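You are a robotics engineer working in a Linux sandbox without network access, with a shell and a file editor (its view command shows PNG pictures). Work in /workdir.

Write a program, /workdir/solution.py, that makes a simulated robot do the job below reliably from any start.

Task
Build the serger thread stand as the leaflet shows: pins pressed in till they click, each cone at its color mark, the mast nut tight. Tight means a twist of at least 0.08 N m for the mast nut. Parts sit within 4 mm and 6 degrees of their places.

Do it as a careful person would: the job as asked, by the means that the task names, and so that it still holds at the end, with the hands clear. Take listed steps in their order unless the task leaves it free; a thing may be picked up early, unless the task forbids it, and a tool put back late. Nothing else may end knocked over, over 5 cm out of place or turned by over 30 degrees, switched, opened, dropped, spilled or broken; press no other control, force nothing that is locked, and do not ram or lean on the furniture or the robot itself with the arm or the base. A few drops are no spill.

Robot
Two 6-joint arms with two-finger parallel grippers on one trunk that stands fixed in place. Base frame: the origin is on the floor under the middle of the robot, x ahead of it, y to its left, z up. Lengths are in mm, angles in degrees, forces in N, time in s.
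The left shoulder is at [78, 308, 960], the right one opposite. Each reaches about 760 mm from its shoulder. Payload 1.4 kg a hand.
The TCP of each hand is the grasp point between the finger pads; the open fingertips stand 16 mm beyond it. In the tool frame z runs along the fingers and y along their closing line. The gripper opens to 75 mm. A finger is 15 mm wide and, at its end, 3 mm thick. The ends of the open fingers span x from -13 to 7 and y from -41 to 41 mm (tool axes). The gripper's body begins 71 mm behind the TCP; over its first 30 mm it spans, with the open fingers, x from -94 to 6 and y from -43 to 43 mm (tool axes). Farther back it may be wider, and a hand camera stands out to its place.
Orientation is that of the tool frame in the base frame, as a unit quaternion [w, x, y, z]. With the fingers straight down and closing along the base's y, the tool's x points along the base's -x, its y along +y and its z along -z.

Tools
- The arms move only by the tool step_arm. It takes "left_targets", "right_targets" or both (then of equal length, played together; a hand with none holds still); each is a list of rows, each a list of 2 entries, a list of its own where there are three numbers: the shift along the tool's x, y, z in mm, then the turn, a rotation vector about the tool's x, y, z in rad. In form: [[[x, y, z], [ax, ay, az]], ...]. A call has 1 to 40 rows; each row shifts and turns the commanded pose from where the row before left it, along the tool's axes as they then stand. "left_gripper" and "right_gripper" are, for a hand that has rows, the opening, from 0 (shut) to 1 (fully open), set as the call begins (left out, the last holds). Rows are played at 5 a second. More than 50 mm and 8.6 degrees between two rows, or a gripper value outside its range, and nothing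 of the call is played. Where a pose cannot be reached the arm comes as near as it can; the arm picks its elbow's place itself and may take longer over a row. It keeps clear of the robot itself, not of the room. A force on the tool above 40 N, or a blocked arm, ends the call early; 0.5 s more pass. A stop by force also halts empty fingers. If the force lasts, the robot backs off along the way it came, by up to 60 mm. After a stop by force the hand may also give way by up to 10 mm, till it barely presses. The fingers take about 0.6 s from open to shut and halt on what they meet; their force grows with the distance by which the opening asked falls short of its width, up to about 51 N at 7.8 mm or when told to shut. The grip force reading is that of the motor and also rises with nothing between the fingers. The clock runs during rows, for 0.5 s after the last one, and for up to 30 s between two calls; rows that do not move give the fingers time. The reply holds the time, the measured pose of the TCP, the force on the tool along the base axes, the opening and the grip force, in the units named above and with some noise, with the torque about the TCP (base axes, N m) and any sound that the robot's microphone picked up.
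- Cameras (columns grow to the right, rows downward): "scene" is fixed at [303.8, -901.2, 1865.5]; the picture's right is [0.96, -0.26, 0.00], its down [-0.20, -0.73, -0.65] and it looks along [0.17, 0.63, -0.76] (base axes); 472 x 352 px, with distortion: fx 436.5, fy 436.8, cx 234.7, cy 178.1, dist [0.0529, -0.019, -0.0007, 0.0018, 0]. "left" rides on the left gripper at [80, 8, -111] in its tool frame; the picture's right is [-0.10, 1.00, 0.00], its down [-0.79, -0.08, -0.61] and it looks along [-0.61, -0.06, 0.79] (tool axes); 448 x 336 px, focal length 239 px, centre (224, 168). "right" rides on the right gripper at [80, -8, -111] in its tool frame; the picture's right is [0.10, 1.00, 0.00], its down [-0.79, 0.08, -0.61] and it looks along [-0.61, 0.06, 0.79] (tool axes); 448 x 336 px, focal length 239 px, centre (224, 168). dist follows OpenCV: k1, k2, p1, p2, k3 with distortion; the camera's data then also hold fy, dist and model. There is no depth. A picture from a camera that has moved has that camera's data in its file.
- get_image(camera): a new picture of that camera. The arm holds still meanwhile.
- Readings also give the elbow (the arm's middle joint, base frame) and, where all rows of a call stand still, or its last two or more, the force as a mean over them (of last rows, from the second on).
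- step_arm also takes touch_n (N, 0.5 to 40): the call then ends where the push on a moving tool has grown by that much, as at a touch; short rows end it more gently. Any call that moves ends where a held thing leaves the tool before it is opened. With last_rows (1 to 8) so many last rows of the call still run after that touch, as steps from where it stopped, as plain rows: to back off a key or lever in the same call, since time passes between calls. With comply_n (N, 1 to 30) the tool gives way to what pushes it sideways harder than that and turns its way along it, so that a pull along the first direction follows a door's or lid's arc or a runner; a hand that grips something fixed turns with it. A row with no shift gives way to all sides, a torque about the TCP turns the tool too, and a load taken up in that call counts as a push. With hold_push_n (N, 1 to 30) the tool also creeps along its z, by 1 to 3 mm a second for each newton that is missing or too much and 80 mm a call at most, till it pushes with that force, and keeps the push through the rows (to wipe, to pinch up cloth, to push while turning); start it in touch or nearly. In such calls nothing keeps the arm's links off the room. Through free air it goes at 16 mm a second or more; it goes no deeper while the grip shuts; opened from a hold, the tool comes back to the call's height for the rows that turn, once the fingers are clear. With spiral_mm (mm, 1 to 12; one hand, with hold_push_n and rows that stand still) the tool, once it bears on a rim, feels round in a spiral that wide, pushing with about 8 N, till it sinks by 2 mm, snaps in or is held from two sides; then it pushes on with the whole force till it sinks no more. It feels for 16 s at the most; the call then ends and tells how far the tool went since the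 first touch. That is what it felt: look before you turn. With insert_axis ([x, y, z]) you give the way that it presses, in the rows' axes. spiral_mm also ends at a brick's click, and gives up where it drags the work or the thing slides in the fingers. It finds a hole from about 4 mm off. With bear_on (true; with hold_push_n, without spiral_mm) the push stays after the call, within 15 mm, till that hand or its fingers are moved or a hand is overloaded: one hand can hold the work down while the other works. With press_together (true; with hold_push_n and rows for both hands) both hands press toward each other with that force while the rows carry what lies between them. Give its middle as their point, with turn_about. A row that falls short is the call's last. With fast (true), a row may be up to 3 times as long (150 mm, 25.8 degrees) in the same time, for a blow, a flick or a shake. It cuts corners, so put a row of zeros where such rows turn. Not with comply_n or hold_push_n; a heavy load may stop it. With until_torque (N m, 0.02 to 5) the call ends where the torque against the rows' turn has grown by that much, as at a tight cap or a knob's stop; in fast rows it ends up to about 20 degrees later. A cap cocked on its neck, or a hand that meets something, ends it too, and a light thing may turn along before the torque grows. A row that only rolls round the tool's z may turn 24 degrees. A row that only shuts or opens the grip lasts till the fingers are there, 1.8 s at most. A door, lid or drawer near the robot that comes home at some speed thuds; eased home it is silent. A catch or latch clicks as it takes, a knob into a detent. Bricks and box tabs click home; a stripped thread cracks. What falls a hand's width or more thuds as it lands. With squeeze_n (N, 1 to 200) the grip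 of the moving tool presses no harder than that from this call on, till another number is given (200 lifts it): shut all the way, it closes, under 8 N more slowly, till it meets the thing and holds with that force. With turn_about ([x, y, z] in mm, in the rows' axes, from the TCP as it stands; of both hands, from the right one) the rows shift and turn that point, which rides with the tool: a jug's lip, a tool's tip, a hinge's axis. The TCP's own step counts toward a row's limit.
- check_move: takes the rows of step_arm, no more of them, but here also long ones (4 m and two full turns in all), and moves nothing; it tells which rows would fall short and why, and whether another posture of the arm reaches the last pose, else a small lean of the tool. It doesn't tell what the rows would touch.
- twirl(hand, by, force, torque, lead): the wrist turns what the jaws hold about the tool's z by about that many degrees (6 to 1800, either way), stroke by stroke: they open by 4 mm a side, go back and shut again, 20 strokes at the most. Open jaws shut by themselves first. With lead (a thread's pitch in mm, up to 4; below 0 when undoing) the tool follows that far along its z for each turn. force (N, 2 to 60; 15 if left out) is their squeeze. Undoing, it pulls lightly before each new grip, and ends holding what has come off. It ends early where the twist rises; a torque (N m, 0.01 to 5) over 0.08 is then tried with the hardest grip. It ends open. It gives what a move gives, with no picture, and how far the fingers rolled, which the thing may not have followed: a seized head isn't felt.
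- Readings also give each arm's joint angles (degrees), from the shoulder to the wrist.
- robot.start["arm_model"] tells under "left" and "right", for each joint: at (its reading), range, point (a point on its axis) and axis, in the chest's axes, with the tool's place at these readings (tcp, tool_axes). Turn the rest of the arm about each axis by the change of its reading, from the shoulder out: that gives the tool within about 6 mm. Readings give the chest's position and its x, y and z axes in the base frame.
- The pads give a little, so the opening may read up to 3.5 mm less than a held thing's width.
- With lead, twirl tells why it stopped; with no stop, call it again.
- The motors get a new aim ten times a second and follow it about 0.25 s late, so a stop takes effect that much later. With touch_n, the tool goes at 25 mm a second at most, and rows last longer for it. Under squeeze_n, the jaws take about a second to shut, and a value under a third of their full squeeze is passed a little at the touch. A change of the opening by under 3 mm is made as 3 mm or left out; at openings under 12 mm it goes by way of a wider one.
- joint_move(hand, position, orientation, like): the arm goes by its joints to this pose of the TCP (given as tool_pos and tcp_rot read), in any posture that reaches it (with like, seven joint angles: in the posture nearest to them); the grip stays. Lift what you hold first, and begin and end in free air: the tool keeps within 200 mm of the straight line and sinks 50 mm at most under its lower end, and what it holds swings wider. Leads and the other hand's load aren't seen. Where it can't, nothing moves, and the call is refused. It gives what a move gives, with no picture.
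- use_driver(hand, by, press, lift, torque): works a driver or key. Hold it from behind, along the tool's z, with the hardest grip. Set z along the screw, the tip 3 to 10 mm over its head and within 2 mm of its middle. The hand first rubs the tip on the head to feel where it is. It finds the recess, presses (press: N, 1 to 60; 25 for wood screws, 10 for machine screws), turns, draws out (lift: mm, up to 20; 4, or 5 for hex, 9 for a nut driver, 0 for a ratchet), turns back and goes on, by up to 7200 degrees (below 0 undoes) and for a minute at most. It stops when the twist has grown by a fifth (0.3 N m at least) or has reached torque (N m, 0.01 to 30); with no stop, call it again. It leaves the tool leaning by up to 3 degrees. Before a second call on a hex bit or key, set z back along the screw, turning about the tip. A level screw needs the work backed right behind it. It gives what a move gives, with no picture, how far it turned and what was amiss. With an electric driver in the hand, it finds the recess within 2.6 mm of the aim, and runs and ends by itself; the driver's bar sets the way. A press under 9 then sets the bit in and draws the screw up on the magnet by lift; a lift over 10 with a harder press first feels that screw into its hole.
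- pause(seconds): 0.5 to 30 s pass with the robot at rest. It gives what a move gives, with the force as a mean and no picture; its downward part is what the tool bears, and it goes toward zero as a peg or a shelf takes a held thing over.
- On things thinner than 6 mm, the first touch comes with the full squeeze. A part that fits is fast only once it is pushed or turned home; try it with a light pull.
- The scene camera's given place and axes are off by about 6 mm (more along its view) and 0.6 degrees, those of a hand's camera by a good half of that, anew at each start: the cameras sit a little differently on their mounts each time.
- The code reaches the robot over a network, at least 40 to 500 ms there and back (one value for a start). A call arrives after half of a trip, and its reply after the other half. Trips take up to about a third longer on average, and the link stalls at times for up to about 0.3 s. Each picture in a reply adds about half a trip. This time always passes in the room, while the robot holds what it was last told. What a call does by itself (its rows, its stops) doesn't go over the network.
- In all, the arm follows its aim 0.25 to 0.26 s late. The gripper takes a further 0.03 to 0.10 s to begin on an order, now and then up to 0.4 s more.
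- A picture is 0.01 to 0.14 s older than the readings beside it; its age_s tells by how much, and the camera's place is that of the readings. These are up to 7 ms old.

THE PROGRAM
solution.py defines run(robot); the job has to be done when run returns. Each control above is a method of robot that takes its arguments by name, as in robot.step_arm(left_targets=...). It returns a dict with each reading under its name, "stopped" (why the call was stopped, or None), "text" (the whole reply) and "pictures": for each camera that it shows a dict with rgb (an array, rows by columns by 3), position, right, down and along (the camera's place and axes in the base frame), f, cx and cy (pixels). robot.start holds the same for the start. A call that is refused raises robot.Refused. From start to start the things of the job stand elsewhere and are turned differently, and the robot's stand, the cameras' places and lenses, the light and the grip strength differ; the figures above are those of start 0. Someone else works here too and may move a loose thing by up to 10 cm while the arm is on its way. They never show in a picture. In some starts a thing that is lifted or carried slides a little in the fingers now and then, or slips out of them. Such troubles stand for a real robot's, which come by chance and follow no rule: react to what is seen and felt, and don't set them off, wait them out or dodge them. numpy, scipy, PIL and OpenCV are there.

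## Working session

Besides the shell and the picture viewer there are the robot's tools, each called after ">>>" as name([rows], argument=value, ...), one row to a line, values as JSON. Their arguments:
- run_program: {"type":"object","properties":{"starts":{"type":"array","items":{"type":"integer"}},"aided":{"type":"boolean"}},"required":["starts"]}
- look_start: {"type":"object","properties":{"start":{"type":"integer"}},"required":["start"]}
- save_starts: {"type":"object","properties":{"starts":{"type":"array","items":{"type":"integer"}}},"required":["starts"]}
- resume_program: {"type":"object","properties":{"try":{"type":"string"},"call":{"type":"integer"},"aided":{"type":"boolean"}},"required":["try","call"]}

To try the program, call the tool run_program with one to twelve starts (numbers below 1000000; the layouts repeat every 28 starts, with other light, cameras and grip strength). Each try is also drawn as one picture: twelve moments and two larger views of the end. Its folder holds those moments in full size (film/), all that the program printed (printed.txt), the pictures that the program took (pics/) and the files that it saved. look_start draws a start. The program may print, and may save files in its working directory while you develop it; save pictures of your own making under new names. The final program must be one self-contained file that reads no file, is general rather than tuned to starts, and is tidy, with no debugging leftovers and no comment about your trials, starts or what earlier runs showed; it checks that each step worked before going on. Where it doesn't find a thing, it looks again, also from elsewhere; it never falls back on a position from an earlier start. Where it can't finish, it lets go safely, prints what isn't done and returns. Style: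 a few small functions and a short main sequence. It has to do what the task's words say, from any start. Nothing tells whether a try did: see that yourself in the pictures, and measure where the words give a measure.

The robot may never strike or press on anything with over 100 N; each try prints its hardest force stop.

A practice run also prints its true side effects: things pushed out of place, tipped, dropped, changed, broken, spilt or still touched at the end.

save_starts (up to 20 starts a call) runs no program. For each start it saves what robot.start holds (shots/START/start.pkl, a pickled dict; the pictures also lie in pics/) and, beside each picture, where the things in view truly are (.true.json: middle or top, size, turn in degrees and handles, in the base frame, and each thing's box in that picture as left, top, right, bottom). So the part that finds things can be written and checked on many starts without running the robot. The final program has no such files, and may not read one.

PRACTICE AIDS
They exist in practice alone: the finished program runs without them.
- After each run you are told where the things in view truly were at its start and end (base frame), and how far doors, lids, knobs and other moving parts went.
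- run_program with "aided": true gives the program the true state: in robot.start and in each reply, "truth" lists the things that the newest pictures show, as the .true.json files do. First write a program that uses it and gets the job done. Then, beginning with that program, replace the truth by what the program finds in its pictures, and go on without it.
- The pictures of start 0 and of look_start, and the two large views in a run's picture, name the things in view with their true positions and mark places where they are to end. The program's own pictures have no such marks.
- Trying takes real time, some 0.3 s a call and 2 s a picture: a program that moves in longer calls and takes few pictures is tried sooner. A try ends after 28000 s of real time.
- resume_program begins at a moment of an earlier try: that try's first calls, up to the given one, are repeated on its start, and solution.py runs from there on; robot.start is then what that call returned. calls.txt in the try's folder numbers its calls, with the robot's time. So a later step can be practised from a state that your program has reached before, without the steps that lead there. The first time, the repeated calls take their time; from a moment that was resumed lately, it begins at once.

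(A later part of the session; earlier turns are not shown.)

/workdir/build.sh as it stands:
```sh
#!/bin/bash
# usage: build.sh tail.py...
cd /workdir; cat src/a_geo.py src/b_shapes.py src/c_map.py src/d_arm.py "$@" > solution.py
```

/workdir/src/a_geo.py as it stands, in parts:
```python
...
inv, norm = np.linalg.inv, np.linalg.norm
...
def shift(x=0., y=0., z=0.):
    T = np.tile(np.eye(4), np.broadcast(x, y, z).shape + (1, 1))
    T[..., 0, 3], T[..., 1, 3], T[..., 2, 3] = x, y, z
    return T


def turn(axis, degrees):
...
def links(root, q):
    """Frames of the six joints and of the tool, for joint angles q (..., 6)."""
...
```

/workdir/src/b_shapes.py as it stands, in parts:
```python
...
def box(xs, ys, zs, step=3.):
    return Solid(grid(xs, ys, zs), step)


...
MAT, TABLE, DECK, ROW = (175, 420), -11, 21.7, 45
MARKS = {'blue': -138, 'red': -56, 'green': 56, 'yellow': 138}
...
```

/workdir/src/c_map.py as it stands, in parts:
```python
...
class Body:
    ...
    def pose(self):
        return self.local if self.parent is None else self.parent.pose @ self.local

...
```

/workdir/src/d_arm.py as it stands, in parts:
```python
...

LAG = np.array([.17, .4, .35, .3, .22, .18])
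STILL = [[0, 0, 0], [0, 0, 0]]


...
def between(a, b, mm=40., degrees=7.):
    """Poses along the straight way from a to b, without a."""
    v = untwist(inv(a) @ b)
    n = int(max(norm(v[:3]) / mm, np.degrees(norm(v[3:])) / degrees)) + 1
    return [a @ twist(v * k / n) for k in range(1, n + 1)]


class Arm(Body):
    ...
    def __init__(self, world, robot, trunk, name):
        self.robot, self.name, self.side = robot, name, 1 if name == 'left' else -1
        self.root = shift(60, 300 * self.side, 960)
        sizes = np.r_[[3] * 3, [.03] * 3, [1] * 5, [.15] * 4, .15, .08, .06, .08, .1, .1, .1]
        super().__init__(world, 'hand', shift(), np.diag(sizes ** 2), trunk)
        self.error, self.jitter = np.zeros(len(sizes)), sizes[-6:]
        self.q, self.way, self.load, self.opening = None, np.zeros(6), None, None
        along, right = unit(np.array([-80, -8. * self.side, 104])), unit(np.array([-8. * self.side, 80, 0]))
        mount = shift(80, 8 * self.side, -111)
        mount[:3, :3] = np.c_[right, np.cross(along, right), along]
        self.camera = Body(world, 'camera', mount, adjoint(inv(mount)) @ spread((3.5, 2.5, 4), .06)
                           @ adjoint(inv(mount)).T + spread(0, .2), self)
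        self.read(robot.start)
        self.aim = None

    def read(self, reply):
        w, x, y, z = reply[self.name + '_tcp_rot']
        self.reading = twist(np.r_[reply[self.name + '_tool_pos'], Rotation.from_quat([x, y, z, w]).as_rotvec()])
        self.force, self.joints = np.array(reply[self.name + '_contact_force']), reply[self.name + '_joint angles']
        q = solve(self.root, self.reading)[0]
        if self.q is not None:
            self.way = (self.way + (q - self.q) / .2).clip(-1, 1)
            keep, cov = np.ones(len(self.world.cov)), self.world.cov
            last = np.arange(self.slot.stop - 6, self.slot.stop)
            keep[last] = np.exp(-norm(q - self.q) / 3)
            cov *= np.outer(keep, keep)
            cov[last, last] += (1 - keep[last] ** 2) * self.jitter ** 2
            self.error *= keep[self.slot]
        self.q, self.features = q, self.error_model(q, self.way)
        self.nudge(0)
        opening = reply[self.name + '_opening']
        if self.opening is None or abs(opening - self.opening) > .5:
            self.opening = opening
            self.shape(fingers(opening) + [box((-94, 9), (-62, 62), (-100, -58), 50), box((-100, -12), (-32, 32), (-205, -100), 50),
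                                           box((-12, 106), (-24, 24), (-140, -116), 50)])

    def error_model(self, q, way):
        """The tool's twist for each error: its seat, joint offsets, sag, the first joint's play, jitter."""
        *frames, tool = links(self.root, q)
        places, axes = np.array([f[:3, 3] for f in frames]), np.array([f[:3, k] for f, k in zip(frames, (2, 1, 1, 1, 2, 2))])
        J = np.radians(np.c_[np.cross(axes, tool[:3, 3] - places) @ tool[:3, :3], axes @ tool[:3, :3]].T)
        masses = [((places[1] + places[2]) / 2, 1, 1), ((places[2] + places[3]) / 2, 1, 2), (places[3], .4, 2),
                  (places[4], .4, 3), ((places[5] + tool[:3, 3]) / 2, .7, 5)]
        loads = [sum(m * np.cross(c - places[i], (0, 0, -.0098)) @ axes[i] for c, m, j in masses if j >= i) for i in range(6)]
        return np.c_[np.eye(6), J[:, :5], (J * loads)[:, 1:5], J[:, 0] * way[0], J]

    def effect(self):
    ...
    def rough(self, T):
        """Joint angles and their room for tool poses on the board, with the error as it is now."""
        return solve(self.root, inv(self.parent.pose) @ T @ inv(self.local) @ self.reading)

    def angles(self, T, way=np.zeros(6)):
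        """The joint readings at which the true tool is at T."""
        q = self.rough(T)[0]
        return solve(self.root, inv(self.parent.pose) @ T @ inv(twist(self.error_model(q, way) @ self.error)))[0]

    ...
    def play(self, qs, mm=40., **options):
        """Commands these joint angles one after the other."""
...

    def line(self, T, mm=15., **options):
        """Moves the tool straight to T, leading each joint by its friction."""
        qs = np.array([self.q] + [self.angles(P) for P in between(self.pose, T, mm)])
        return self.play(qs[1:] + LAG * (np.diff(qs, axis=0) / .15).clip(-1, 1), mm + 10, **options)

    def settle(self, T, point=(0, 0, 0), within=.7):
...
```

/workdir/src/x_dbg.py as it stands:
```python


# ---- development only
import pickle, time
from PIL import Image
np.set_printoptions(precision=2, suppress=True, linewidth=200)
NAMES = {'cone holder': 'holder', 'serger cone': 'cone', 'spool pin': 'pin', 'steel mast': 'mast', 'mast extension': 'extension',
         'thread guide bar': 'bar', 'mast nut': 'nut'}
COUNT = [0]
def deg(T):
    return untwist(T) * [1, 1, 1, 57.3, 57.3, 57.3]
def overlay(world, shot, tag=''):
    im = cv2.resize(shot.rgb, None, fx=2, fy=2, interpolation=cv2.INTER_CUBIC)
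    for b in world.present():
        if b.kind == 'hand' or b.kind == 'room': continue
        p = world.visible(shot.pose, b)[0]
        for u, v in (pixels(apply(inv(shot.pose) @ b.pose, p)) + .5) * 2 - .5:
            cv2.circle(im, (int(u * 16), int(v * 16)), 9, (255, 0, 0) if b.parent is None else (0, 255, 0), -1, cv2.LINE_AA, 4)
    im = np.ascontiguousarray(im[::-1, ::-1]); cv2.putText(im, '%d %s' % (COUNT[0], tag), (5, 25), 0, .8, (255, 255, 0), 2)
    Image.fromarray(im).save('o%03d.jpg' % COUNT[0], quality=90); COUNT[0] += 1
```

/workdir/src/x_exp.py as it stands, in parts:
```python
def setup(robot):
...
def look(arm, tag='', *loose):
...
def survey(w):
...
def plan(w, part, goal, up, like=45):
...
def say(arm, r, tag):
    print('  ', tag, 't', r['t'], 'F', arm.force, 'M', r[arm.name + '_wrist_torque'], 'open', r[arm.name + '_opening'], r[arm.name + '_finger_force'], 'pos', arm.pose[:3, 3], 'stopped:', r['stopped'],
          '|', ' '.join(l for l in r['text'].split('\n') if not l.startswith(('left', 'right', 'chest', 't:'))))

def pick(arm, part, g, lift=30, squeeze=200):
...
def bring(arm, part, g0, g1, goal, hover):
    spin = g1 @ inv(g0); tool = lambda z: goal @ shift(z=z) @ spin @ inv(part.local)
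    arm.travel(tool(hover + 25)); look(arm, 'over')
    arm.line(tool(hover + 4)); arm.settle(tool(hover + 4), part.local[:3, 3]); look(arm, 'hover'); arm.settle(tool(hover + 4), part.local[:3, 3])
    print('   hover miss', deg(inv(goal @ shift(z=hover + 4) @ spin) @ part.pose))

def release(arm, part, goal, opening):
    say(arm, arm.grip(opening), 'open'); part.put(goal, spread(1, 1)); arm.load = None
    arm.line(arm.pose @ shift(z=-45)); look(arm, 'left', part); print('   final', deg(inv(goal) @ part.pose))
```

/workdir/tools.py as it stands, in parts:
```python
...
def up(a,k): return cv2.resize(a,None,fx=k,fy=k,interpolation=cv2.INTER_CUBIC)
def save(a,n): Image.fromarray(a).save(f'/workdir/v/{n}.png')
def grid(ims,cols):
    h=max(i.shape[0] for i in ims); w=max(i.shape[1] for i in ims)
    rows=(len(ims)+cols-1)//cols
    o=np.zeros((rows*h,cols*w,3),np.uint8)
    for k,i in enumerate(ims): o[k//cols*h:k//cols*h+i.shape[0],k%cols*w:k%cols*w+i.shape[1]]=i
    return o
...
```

```bash
cd /workdir && ls runs/008_start25/pics | head -30; python - <<'E'
from tools import *
import glob
fs=sorted(glob.glob('runs/008_start25/pics/*.png'))
fs=[f for f in fs if not '/000_' in f]
ims=[]
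for i in (6,7,8,14,28,29):
    a=np.array(Image.open(fs[i]).convert('RGB'))[::-1,::-1]; ims.append(up(np.ascontiguousarray(a[250:336,175:265]),7))
save(grid(ims,3),'a')
E
```

```text
000_left.json
000_left.png
000_right.json
000_right.png
000_scene.json
000_scene.png
003_left.json
003_left.png
006_left.json
006_left.png
011_right.json
011_right.png
014_right.json
014_right.png
020_right.json
020_right.png
027_right.json
027_right.png
031_right.json
031_right.png
034_right.json
034_right.png
041_right.json
041_right.png
049_right.json
049_right.png
052_right.json
052_right.png
058_right.json
058_right.png
```

View /workdir/v/a.png

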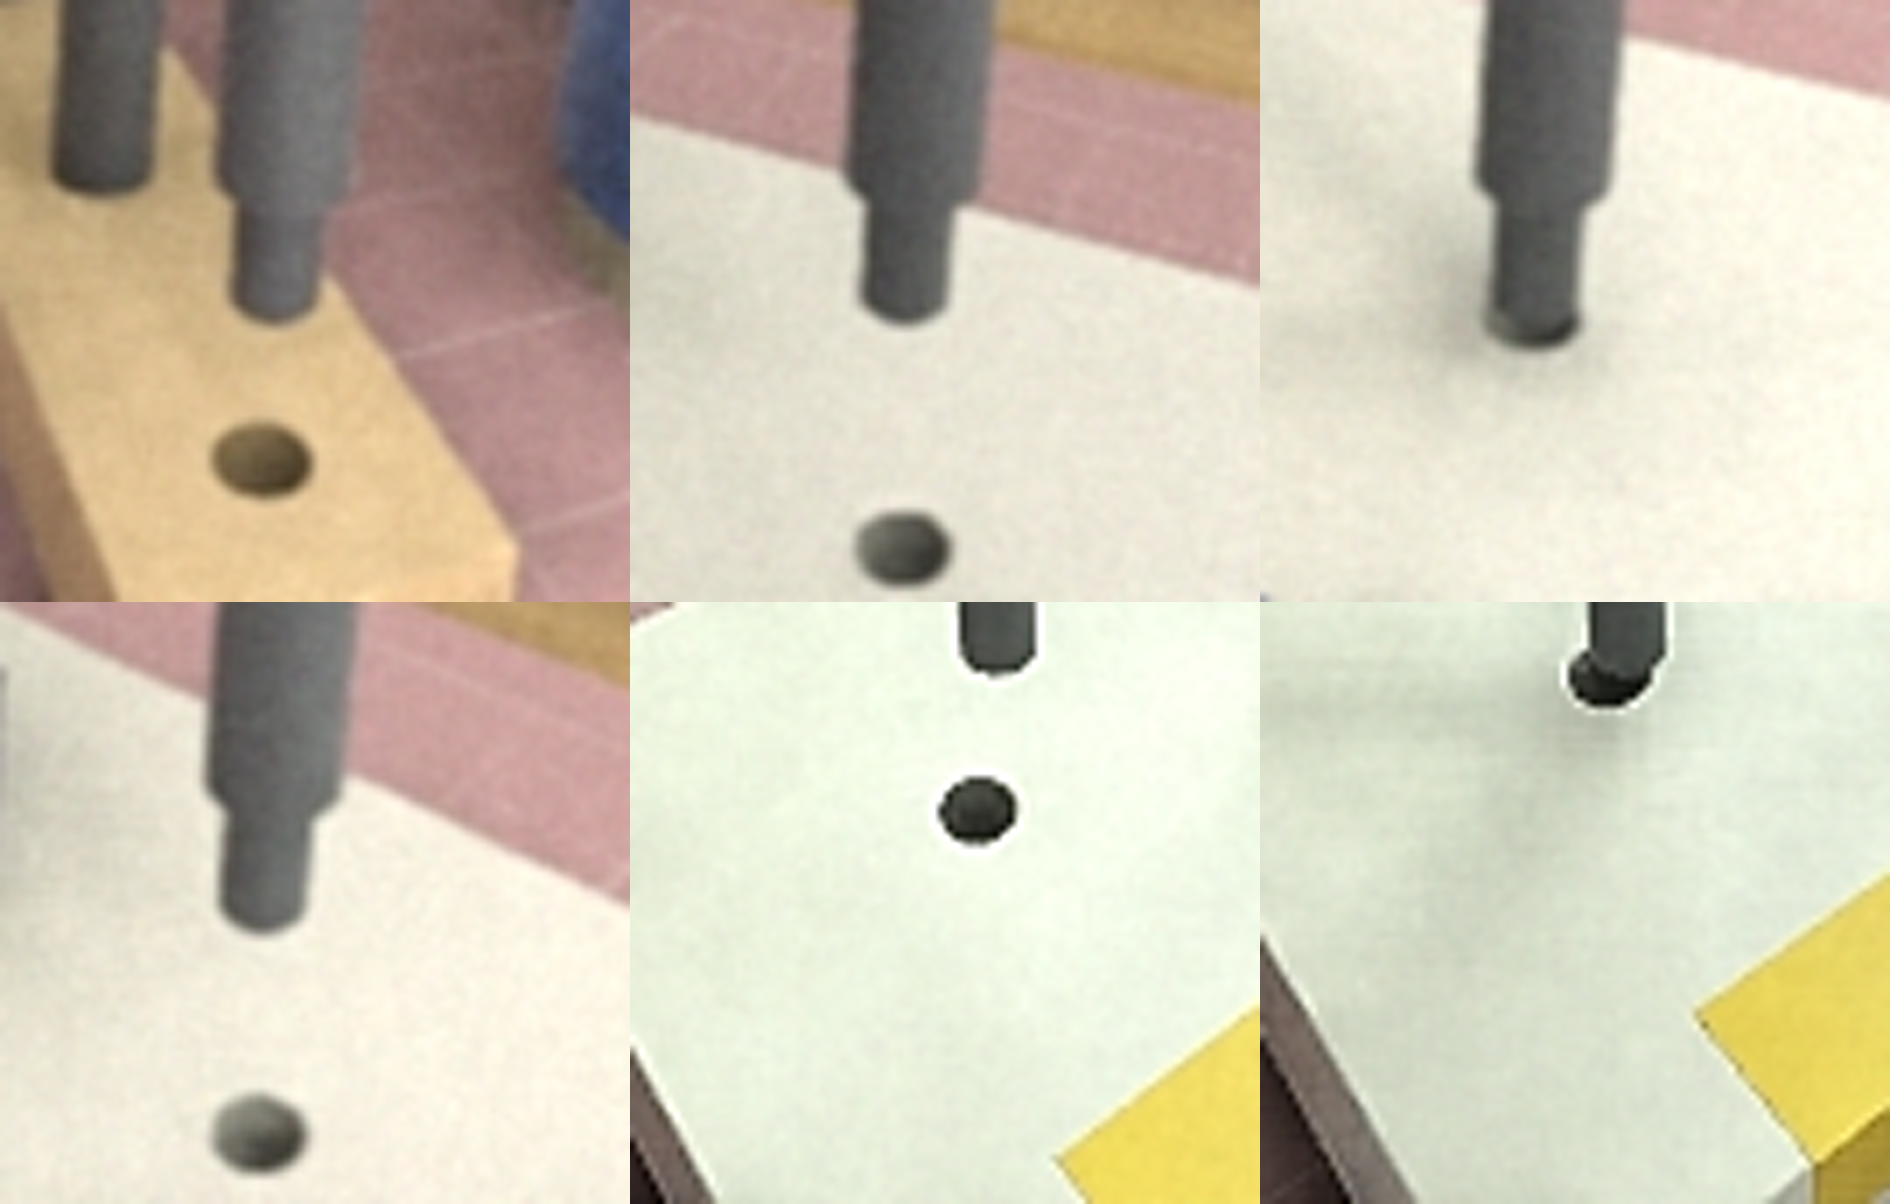

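```bash
cd /workdir && python - <<'E'
s=open('src/d_arm.py').read()
s=s.replace("""LAG = np.array([.17, .4, .35, .3, .22, .18])
STILL = [[0, 0, 0], [0, 0, 0]]
""","""LAG = np.array([.17, .4, .35, .3, .22, .18])  # degrees by which friction holds each joint back
STIFFNESS = np.array([80, 80, 80, 10, 10, 10])  # N m / rad
""")
s=s.replace("box((-12, 106), (-24, 24), (-140, -116), 50)]","box((-12, 106), (-24, 24), (-145, -130), 50)]")
s=s.replace("self.q, self.way, self.load, self.opening = None, np.zeros(6), None, None","self.q, self.way, self.effort, self.load, self.opening = None, np.zeros(6), np.zeros(6), None, None")
s=s.replace("""        return np.c_[np.eye(6), J[:, :5], (J * loads)[:, 1:5], J[:, 0] * way[0], J]
""","""        return np.c_[np.eye(6), J[:, :5], (J * (loads - self.effort))[:, :5], J[:, 0] * way[0], J]

    def torques(self, q, force, point, moment=(0, 0, 0)):
        \"\"\"The joint torques with which the arm exerts a force (N) at a point of the board, and a moment (N m).\"\"\"
        frames = [self.parent.pose @ f for f in links(self.root, q)]
        return np.array([f[:3, k] @ (np.cross(point - f[:3, 3], force) / 1000 + moment) for f, k in zip(frames, (2, 1, 1, 1, 2, 2))])
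""")
s=s.replace("[.15] * 4, .15","[.15] * 5, .15")
s=s.replace("""    def line(self, T, mm=15., **options):
        \"\"\"Moves the tool straight to T, leading each joint by its friction.\"\"\"
        qs = np.array([self.q] + [self.angles(P) for P in between(self.pose, T, mm)])
        return self.play(qs[1:] + LAG * (np.diff(qs, axis=0) / .15).clip(-1, 1), mm + 10, **options)
""","""    def follow(self, poses, force=(0, 0, 0), point=(0, 0, 0), moment=(0, 0, 0), **options):
        \"\"\"Takes the tool through these poses, leading each joint by its friction and by the push that is wanted.\"\"\"
        before = self.effort
        self.effort = self.torques(self.rough(poses[-1])[0], force, np.array(point), np.array(moment))
        qs = np.array([self.q] + [self.angles(T) for T in poses])
        efforts = np.linspace(before, self.effort, len(qs))[1:]
        return self.play(qs[1:] + LAG * (np.diff(qs, axis=0) / .1).clip(-1, 1) + np.degrees(efforts / STIFFNESS), **options)

    def line(self, T, mm=15., **options):
        return self.follow(between(self.pose, T, mm), **options)
""")
open('src/d_arm.py','w').write(s)
E
cat > src/x_run.py <<'E'

def run(robot):
    w = setup(robot); survey(w); rnd = np.random.default_rng(1)
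    pins = sorted([p for p in w.parts if p.kind == 'pin'], key=lambda p: p.pose[1, 3])
    for k, (pin, y) in enumerate(zip(pins, MARKS.values())):
        goal = shift(ROW, y, DECK - 12)
        arm, g0, g1 = plan(w, pin, goal, 40)
        pick(arm, pin, g0); bring(arm, pin, g0, g1, goal, 12)
        spin = g1 @ inv(g0); az = np.degrees(np.arctan2(g1[1, 2], g1[0, 2]))
        lean = (0, 10, 0, -10)[k]
        def tool(e, z, a=lean):
            return goal @ shift(e[0], e[1], 12 + z) @ turn('z', az) @ turn('y', -a) @ turn('z', -az) @ spin @ inv(pin.local)
        tip = lambda: pin.pose[:3, 3] - goal[:3, 3] - (0, 0, 12)
        arm.line(tool((0, 0), 5)); look(arm, 'lean')
        bias = np.zeros(2)
        for i in range(16):
            e = rnd.normal(size=2) * (1.5 if lean else .7) * (i < 12)
            arm.follow([tool(e + bias, z) for z in (6, 6, 4, 2, 0, -2, -4, -6)])
            t = tip(); print('   peck', e, bias, '->', t, 'F', arm.force)
            if i % 4 == 0: look(arm, 'peck'); print('      seen', tip())
            if t[2] > -2: bias += .4 * (e - t[:2])
            if i >= 12 and t[2] < -2: break
        for z, f in ((-6, 2), (-10, 3), (-12, 5), (-12, 10), (-12, 15), (-12, 20), (-12, 25), (-12, 30), (-12, 0)):
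            r = arm.follow([tool((0, 0), max(z, tip()[2] - 4), 0)] * 4, force=(0, 0, -f), point=goal[:3, 3]); say(arm, r, 'press %d %s' % (f, tip()))
        look(arm, 'in'); print('   now', deg(inv(goal) @ pin.pose))
        release(arm, pin, goal, 34)
E
./build.sh src/x_dbg.py src/x_exp.py src/x_run.py
```

```text
(no output)
```

>>> run_program(starts=[25,17], aided=true)

```text
start 25: the program ran to its end; ended at 431 s after 253 calls; force stops 0; side effects: none; picture: runs/010_start25/film.png
truly, at the start (base frame, mm): cone holder middle [424.0, -295.0, 768.0], turned -30.0 degrees; serger cone middle [552.0, 295.0, 803.0], turned 115.0 degrees; cone holder middle [260.0, -104.0, 768.0], turned -33.0 degrees; serger cone middle [455.0, 310.0, 803.0], turned 110.0 degrees; cone holder middle [520.0, -275.0, 768.0], turned -90.0 degrees; serger cone middle [497.0, 215.0, 803.0], turned 179.0 degrees; cone holder middle [520.0, -367.0, 768.0], turned -90.0 degrees; serger cone middle [425.0, 233.0, 803.0], turned -90.0 degrees; steel mast middle [350.0, -260.0, 806.0], turned -90.0 degrees; mast extension middle [350.0, -320.0, 807.0], turned -90.0 degrees; thread guide bar middle [345.0, -20.0, 757.0], turned -89.0 degrees; spool pin middle [345.0, 345.0, 799.0], turned -90.0 degrees; spool pin middle [345.0, 299.0, 799.0], turned -90.0 degrees; spool pin middle [345.0, 253.0, 799.0], turned -90.0 degrees; spool pin middle [345.0, 207.0, 799.0], turned -90.0 degrees; mast nut middle [369.0, -366.0, 759.0], turned 5.0 degrees
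truly, at the end (base frame, mm): cone holder middle [424.0, -295.0, 768.0], turned -30.0 degrees; serger cone middle [552.0, 295.0, 803.0], turned 115.0 degrees; cone holder middle [260.0, -104.0, 768.0], turned -33.0 degrees; serger cone middle [455.0, 310.0, 803.0], turned 110.0 degrees; cone holder middle [520.0, -275.0, 768.0], turned -90.0 degrees; serger cone middle [497.0, 215.0, 803.0], turned 179.0 degrees; cone holder middle [520.0, -367.0, 768.0], turned -90.0 degrees; serger cone middle [425.0, 233.0, 803.0], turned -90.0 degrees; steel mast middle [350.0, -260.0, 806.0], turned -90.0 degrees; mast extension middle [350.0, -320.0, 807.0], turned -90.0 degrees; thread guide bar middle [345.0, -20.0, 757.0], turned -89.0 degrees; spool pin middle [461.0, 117.0, 807.0], turned -135.0 degrees; spool pin middle [460.0, 36.0, 808.0], turned -116.0 degrees; spool pin middle [460.0, -76.0, 807.0], turned -122.0 degrees; spool pin middle [460.0, -158.0, 812.0], turned -136.0 degrees; mast nut middle [369.0, -366.0, 759.0], turned 5.0 degrees
  5.1]
   peck [ 1.58 -3.38] [-0.3  -0.04] -> [ 1.13 -1.46  0.54] F [ 2.9 -1.2  6.8]
 look 50 peck left tool moved [ 0.38  0.34  0.06 -0.12  0.06 -0.16] mat 0.82 base 0.92 pin 0.79 0.36s
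      seen [ 0.89 -0.9   0.44]
   peck [-0.21  0.05] [-0.11 -0.8 ] -> [ 0.8  -0.16 -2.29] F [ 2.9 -1.1  4.6]
   peck [-2.14  0.5 ] [-0.11 -0.8 ] -> [ 0.84  0.39 -2.77] F [ 3.2 -2.   5.2]
   peck [-0.98  1.29] [-0.11 -0.8 ] -> [ 0.73  0.19 -2.46] F [ 0.3 -0.7  3.8]
   peck [-0.  0.] [-0.11 -0.8 ] -> [ 0.81  0.11 -2.26] F [ 0.8 -1.   3.3]
 look 51 peck left tool moved [ 0.03 -0.36  0.19 -0.05  0.    0.04] mat 0.87 base 0.94 pin 0.83 0.38s
      seen [ 0.62 -0.1  -2.4 ]
   press 2 [ 1.   -2.04 -4.65] t 411.6 F [ 1.1 -0.6  1.8] M [0.04, -0.05, 0.01] open 10.6 51.7 pos [ 47.13 134.08  88.15] stopped: None | stops so far: 4
   press 3 [ 1.53 -1.68 -5.52] t 413.3 F [ 0.4 -0.6  5.4] M [0.01, 0.07, 0.0] open 10.6 52.3 pos [ 47.38 134.38  87.29] stopped: None | stops so far: 4
   press 5 [ 1.83 -1.97 -5.76] t 415.0 F [-1.1  0.3  9.1] M [0.05, 0.13, 0.02] open 10.6 51.9 pos [ 47.54 134.15  87.05] stopped: None | stops so far: 4
   press 10 [ 2.9  -2.75 -5.82] t 416.6 F [-4.6  1.5 11.7] M [-0.01, -0.01, -0.03] open 10.6 51.8 pos [ 48.55 133.46  86.99] stopped: None | stops so far: 4
   press 15 [ 2.93 -1.79 -8.7 ] t 418.3 F [-2.6  1.5 15.1] M [-0.13, -0.13, 0.02] open 10.6 51.4 pos [ 48.73 134.29  84.1 ] stopped: None | heard: snap stops so far: 4
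   press 20 [ 2.67 -1.93 -8.91] t 420.1 F [-1.4  0.1 21.5] M [-0.12, -0.06, 0.0] open 10.6 52.4 pos [ 48.06 134.25  83.9 ] stopped: None | stops so far: 4
   press 25 [  1.33  -0.42 -12.61] t 421.9 F [-0.9 -0.5 24. ] M [-0.3, -0.22, -0.02] open 10.6 52.1 pos [ 47.58 135.37  80.18] stopped: None | stops so far: 4
   press 30 [  2.34  -1.09 -11.75] t 423.6 F [-1.7  0.  28.8] M [-0.25, -0.2, 0.01] open 10.6 52.0 pos [ 48.23 134.83  81.04] stopped: None | stops so far: 4
   press 0 [  1.04  -1.34 -11.08] t 425.4 F [-1.9  1.4  0.4] M [-0.09, -0.09, 0.04] open 10.6 52.0 pos [ 46.45 134.99  81.73] stopped: None | stops so far: 4
 look 52 in left tool moved [ 0.75  0.81 -0.21 -0.11  0.1  -0.08] mat 0.92 base 0.94 pin 0.88 0.40s
   now [  0.64  -0.07   0.81   0.8   -0.68 -45.06]
   open t 428.2 F [0.3 0.6 0.7] M [-0.01, 0.0, -0.02] open 33.6 0.2 pos [ 46.22 136.34  81.58] stopped: None | stops so far: 4
 look 53 left left tool moved [ 0.32  0.55  0.13 -0.14  0.02 -0.11] mat 0.78 base 0.94 pin 0.92 0.45s
   final [-0.33  0.37  0.92  1.14  0.41  0.01]

start 17: the program ran to its end; ended at 427 s after 259 calls; force stops 0; side effects: none; picture: runs/010_start17/film.png
truly, at the start (base frame, mm): cone holder middle [430.0, -275.0, 768.0], turned -90.0 degrees; serger cone middle [515.0, 325.0, 803.0], turned -90.0 degrees; cone holder middle [277.0, -456.0, 764.0], turned -153.0 degrees; serger cone middle [425.0, 325.0, 803.0], turned -90.0 degrees; cone holder middle [518.0, -308.0, 768.0], turned -47.0 degrees; serger cone middle [515.0, 233.0, 803.0], turned -90.0 degrees; cone holder middle [613.0, -382.0, 763.0], turned 113.0 degrees; serger cone middle [425.0, 233.0, 803.0], turned -90.0 degrees; steel mast middle [350.0, -260.0, 806.0], turned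 -90.0 degrees; mast extension middle [350.0, -320.0, 807.0], turned -90.0 degrees; thread guide bar middle [308.0, 25.0, 757.0], turned -122.0 degrees; spool pin middle [345.0, 345.0, 799.0], turned -90.0 degrees; spool pin middle [345.0, 299.0, 799.0], turned -90.0 degrees; spool pin middle [345.0, 253.0, 799.0], turned -90.0 degrees; spool pin middle [345.0, 207.0, 799.0], turned -90.0 degrees; mast nut middle [288.0, -379.0, 759.0], turned -134.0 degrees
truly, at the end (base frame, mm): cone holder middle [430.0, -275.0, 768.0], turned -90.0 degrees; serger cone middle [515.0, 325.0, 803.0], turned -90.0 degrees; cone holder middle [278.0, -456.0, 764.0], turned -153.0 degrees; serger cone middle [425.0, 325.0, 803.0], turned -90.0 degrees; cone holder middle [518.0, -308.0, 768.0], turned -47.0 degrees; serger cone middle [515.0, 233.0, 803.0], turned -90.0 degrees; cone holder middle [614.0, -382.0, 763.0], turned 113.0 degrees; serger cone middle [425.0, 233.0, 803.0], turned -90.0 degrees; steel mast middle [350.0, -260.0, 806.0], turned -90.0 degrees; mast extension middle [350.0, -320.0, 807.0], turned -90.0 degrees; thread guide bar middle [308.0, 25.0, 757.0], turned -122.0 degrees; spool pin middle [461.0, 117.0, 807.0], turned -136.0 degrees; spool pin middle [460.0, 36.0, 807.0], turned -106.0 degrees; spool pin middle [460.0, -76.0, 807.0], turned -121.0 degrees; spool pin middle [459.0, -158.0, 811.0], turned -136.0 degrees; mast nut middle [288.0, -379.0, 759.0], turned -134.0 degrees
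1.5  7.4]
   peck [-0.29  1.28] [ 1.73 -0.23] -> [-2.61  1.23 -0.39] F [ 1.3 -0.4  7. ]
 look 50 peck left tool moved [-0.18 -0.04 -0.83  0.   -0.03  0.  ] mat 0.79 base 0.91 pin 0.82 0.36s
      seen [-2.76  1.24  0.51]
   peck [0.05 0.02] [ 2.66 -0.21] -> [-2.65  1.05  0.34] F [-0.2 -1.1  7.8]
   peck [-1.07  0.7 ] [ 3.74 -0.62] -> [-1.88  0.79  0.2 ] F [ 0.8 -0.3  6.4]
   peck [-1.55  1.  ] [ 4.06 -0.65] -> [-3.54  1.52  0.62] F [ 0.  -0.1  9.6]
   peck [ 0. -0.] [ 4.86 -0.86] -> [ 0.51 -0.15 -3.06] F [-3.   1.5  6.7]
 look 51 peck left tool moved [-0.21 -0.25 -0.21  0.01 -0.02 -0.  ] mat 0.75 base 0.89 pin 0.80 0.35s
      seen [ 0.46 -0.45 -2.74]
   press 2 [-0.3  -0.42 -4.67] t 408.5 F [ 0.4 -1.   5. ] M [0.08, 0.07, 0.01] open 10.6 51.2 pos [ 43.59 137.05  88.78] stopped: None | stops so far: 3
   press 3 [-0.71 -0.46 -6.16] t 410.2 F [ 0.3 -1.3  5.9] M [0.08, 0.08, 0.07] open 10.6 50.9 pos [ 43.21 137.01  87.3 ] stopped: None | stops so far: 3
   press 5 [-1.17 -0.1  -7.22] t 411.8 F [ 0.9 -0.2  9.5] M [0.02, 0.19, -0.01] open 10.6 51.3 pos [ 42.75 137.18  86.23] stopped: None | stops so far: 3
   press 10 [-2.49  1.02 -9.52] t 413.4 F [-1.3 -0.9 14.1] M [0.04, 0.09, 0.07] open 10.6 51.0 pos [ 41.79 138.11  83.93] stopped: None | stops so far: 3
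   press 15 [ -3.91   1.76 -12.02] t 415.1 F [-0.3 -0.8 16.9] M [0.03, 0.1, -0.02] open 10.6 51.0 pos [ 40.75 138.58  81.43] stopped: None | stops so far: 3
   press 20 [ -7.49   3.54 -17.64] t 416.7 F [-0.3 -0.6 21.6] M [-0.02, 0.07, 0.01] open 10.6 51.0 pos [ 38.21 139.74  75.8 ] stopped: None | heard: snap stops so far: 3
   press 25 [-11.97   5.23 -23.43] t 418.3 F [-2.3  1.5 24.7] M [-0.1, -0.01, -0.03] open 10.6 50.9 pos [ 34.73 140.81  69.97] stopped: None | stops so far: 3
   press 30 [-13.46   6.7  -25.46] t 419.9 F [ 1.1 -1.2 28.4] M [-0.19, -0.08, 0.0] open 10.6 50.7 pos [ 33.76 141.97  67.92] stopped: None | stops so far: 3
   press 0 [  0.2   -0.67 -10.86] t 421.7 F [0.1 0.  2.3] M [0.03, 0.02, 0.01] open 10.6 50.8 pos [ 44.43 136.61  82.6 ] stopped: None | stops so far: 3
 look 52 in left tool moved [ 0.12  0.49  0.38 -0.2   0.03 -0.04] mat 0.78 base 0.91 pin 0.80 0.37s
   now [  0.52  -0.07   0.79   0.74  -0.45 -45.06]
   open t 424.2 F [ 0.1 -0.1  0.5] M [0.0, -0.02, 0.04] open 33.6 0.0 pos [ 41.84 137.95  78.99] stopped: None | stops so far: 3
 look 53 left left tool moved [ 0.3   0.92  0.33 -0.17  0.05 -0.19] mat 0.80 base 0.91 pin 0.87 0.43s
   final [-0.25  0.17  0.73  1.24  0.43  0.  ]
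```

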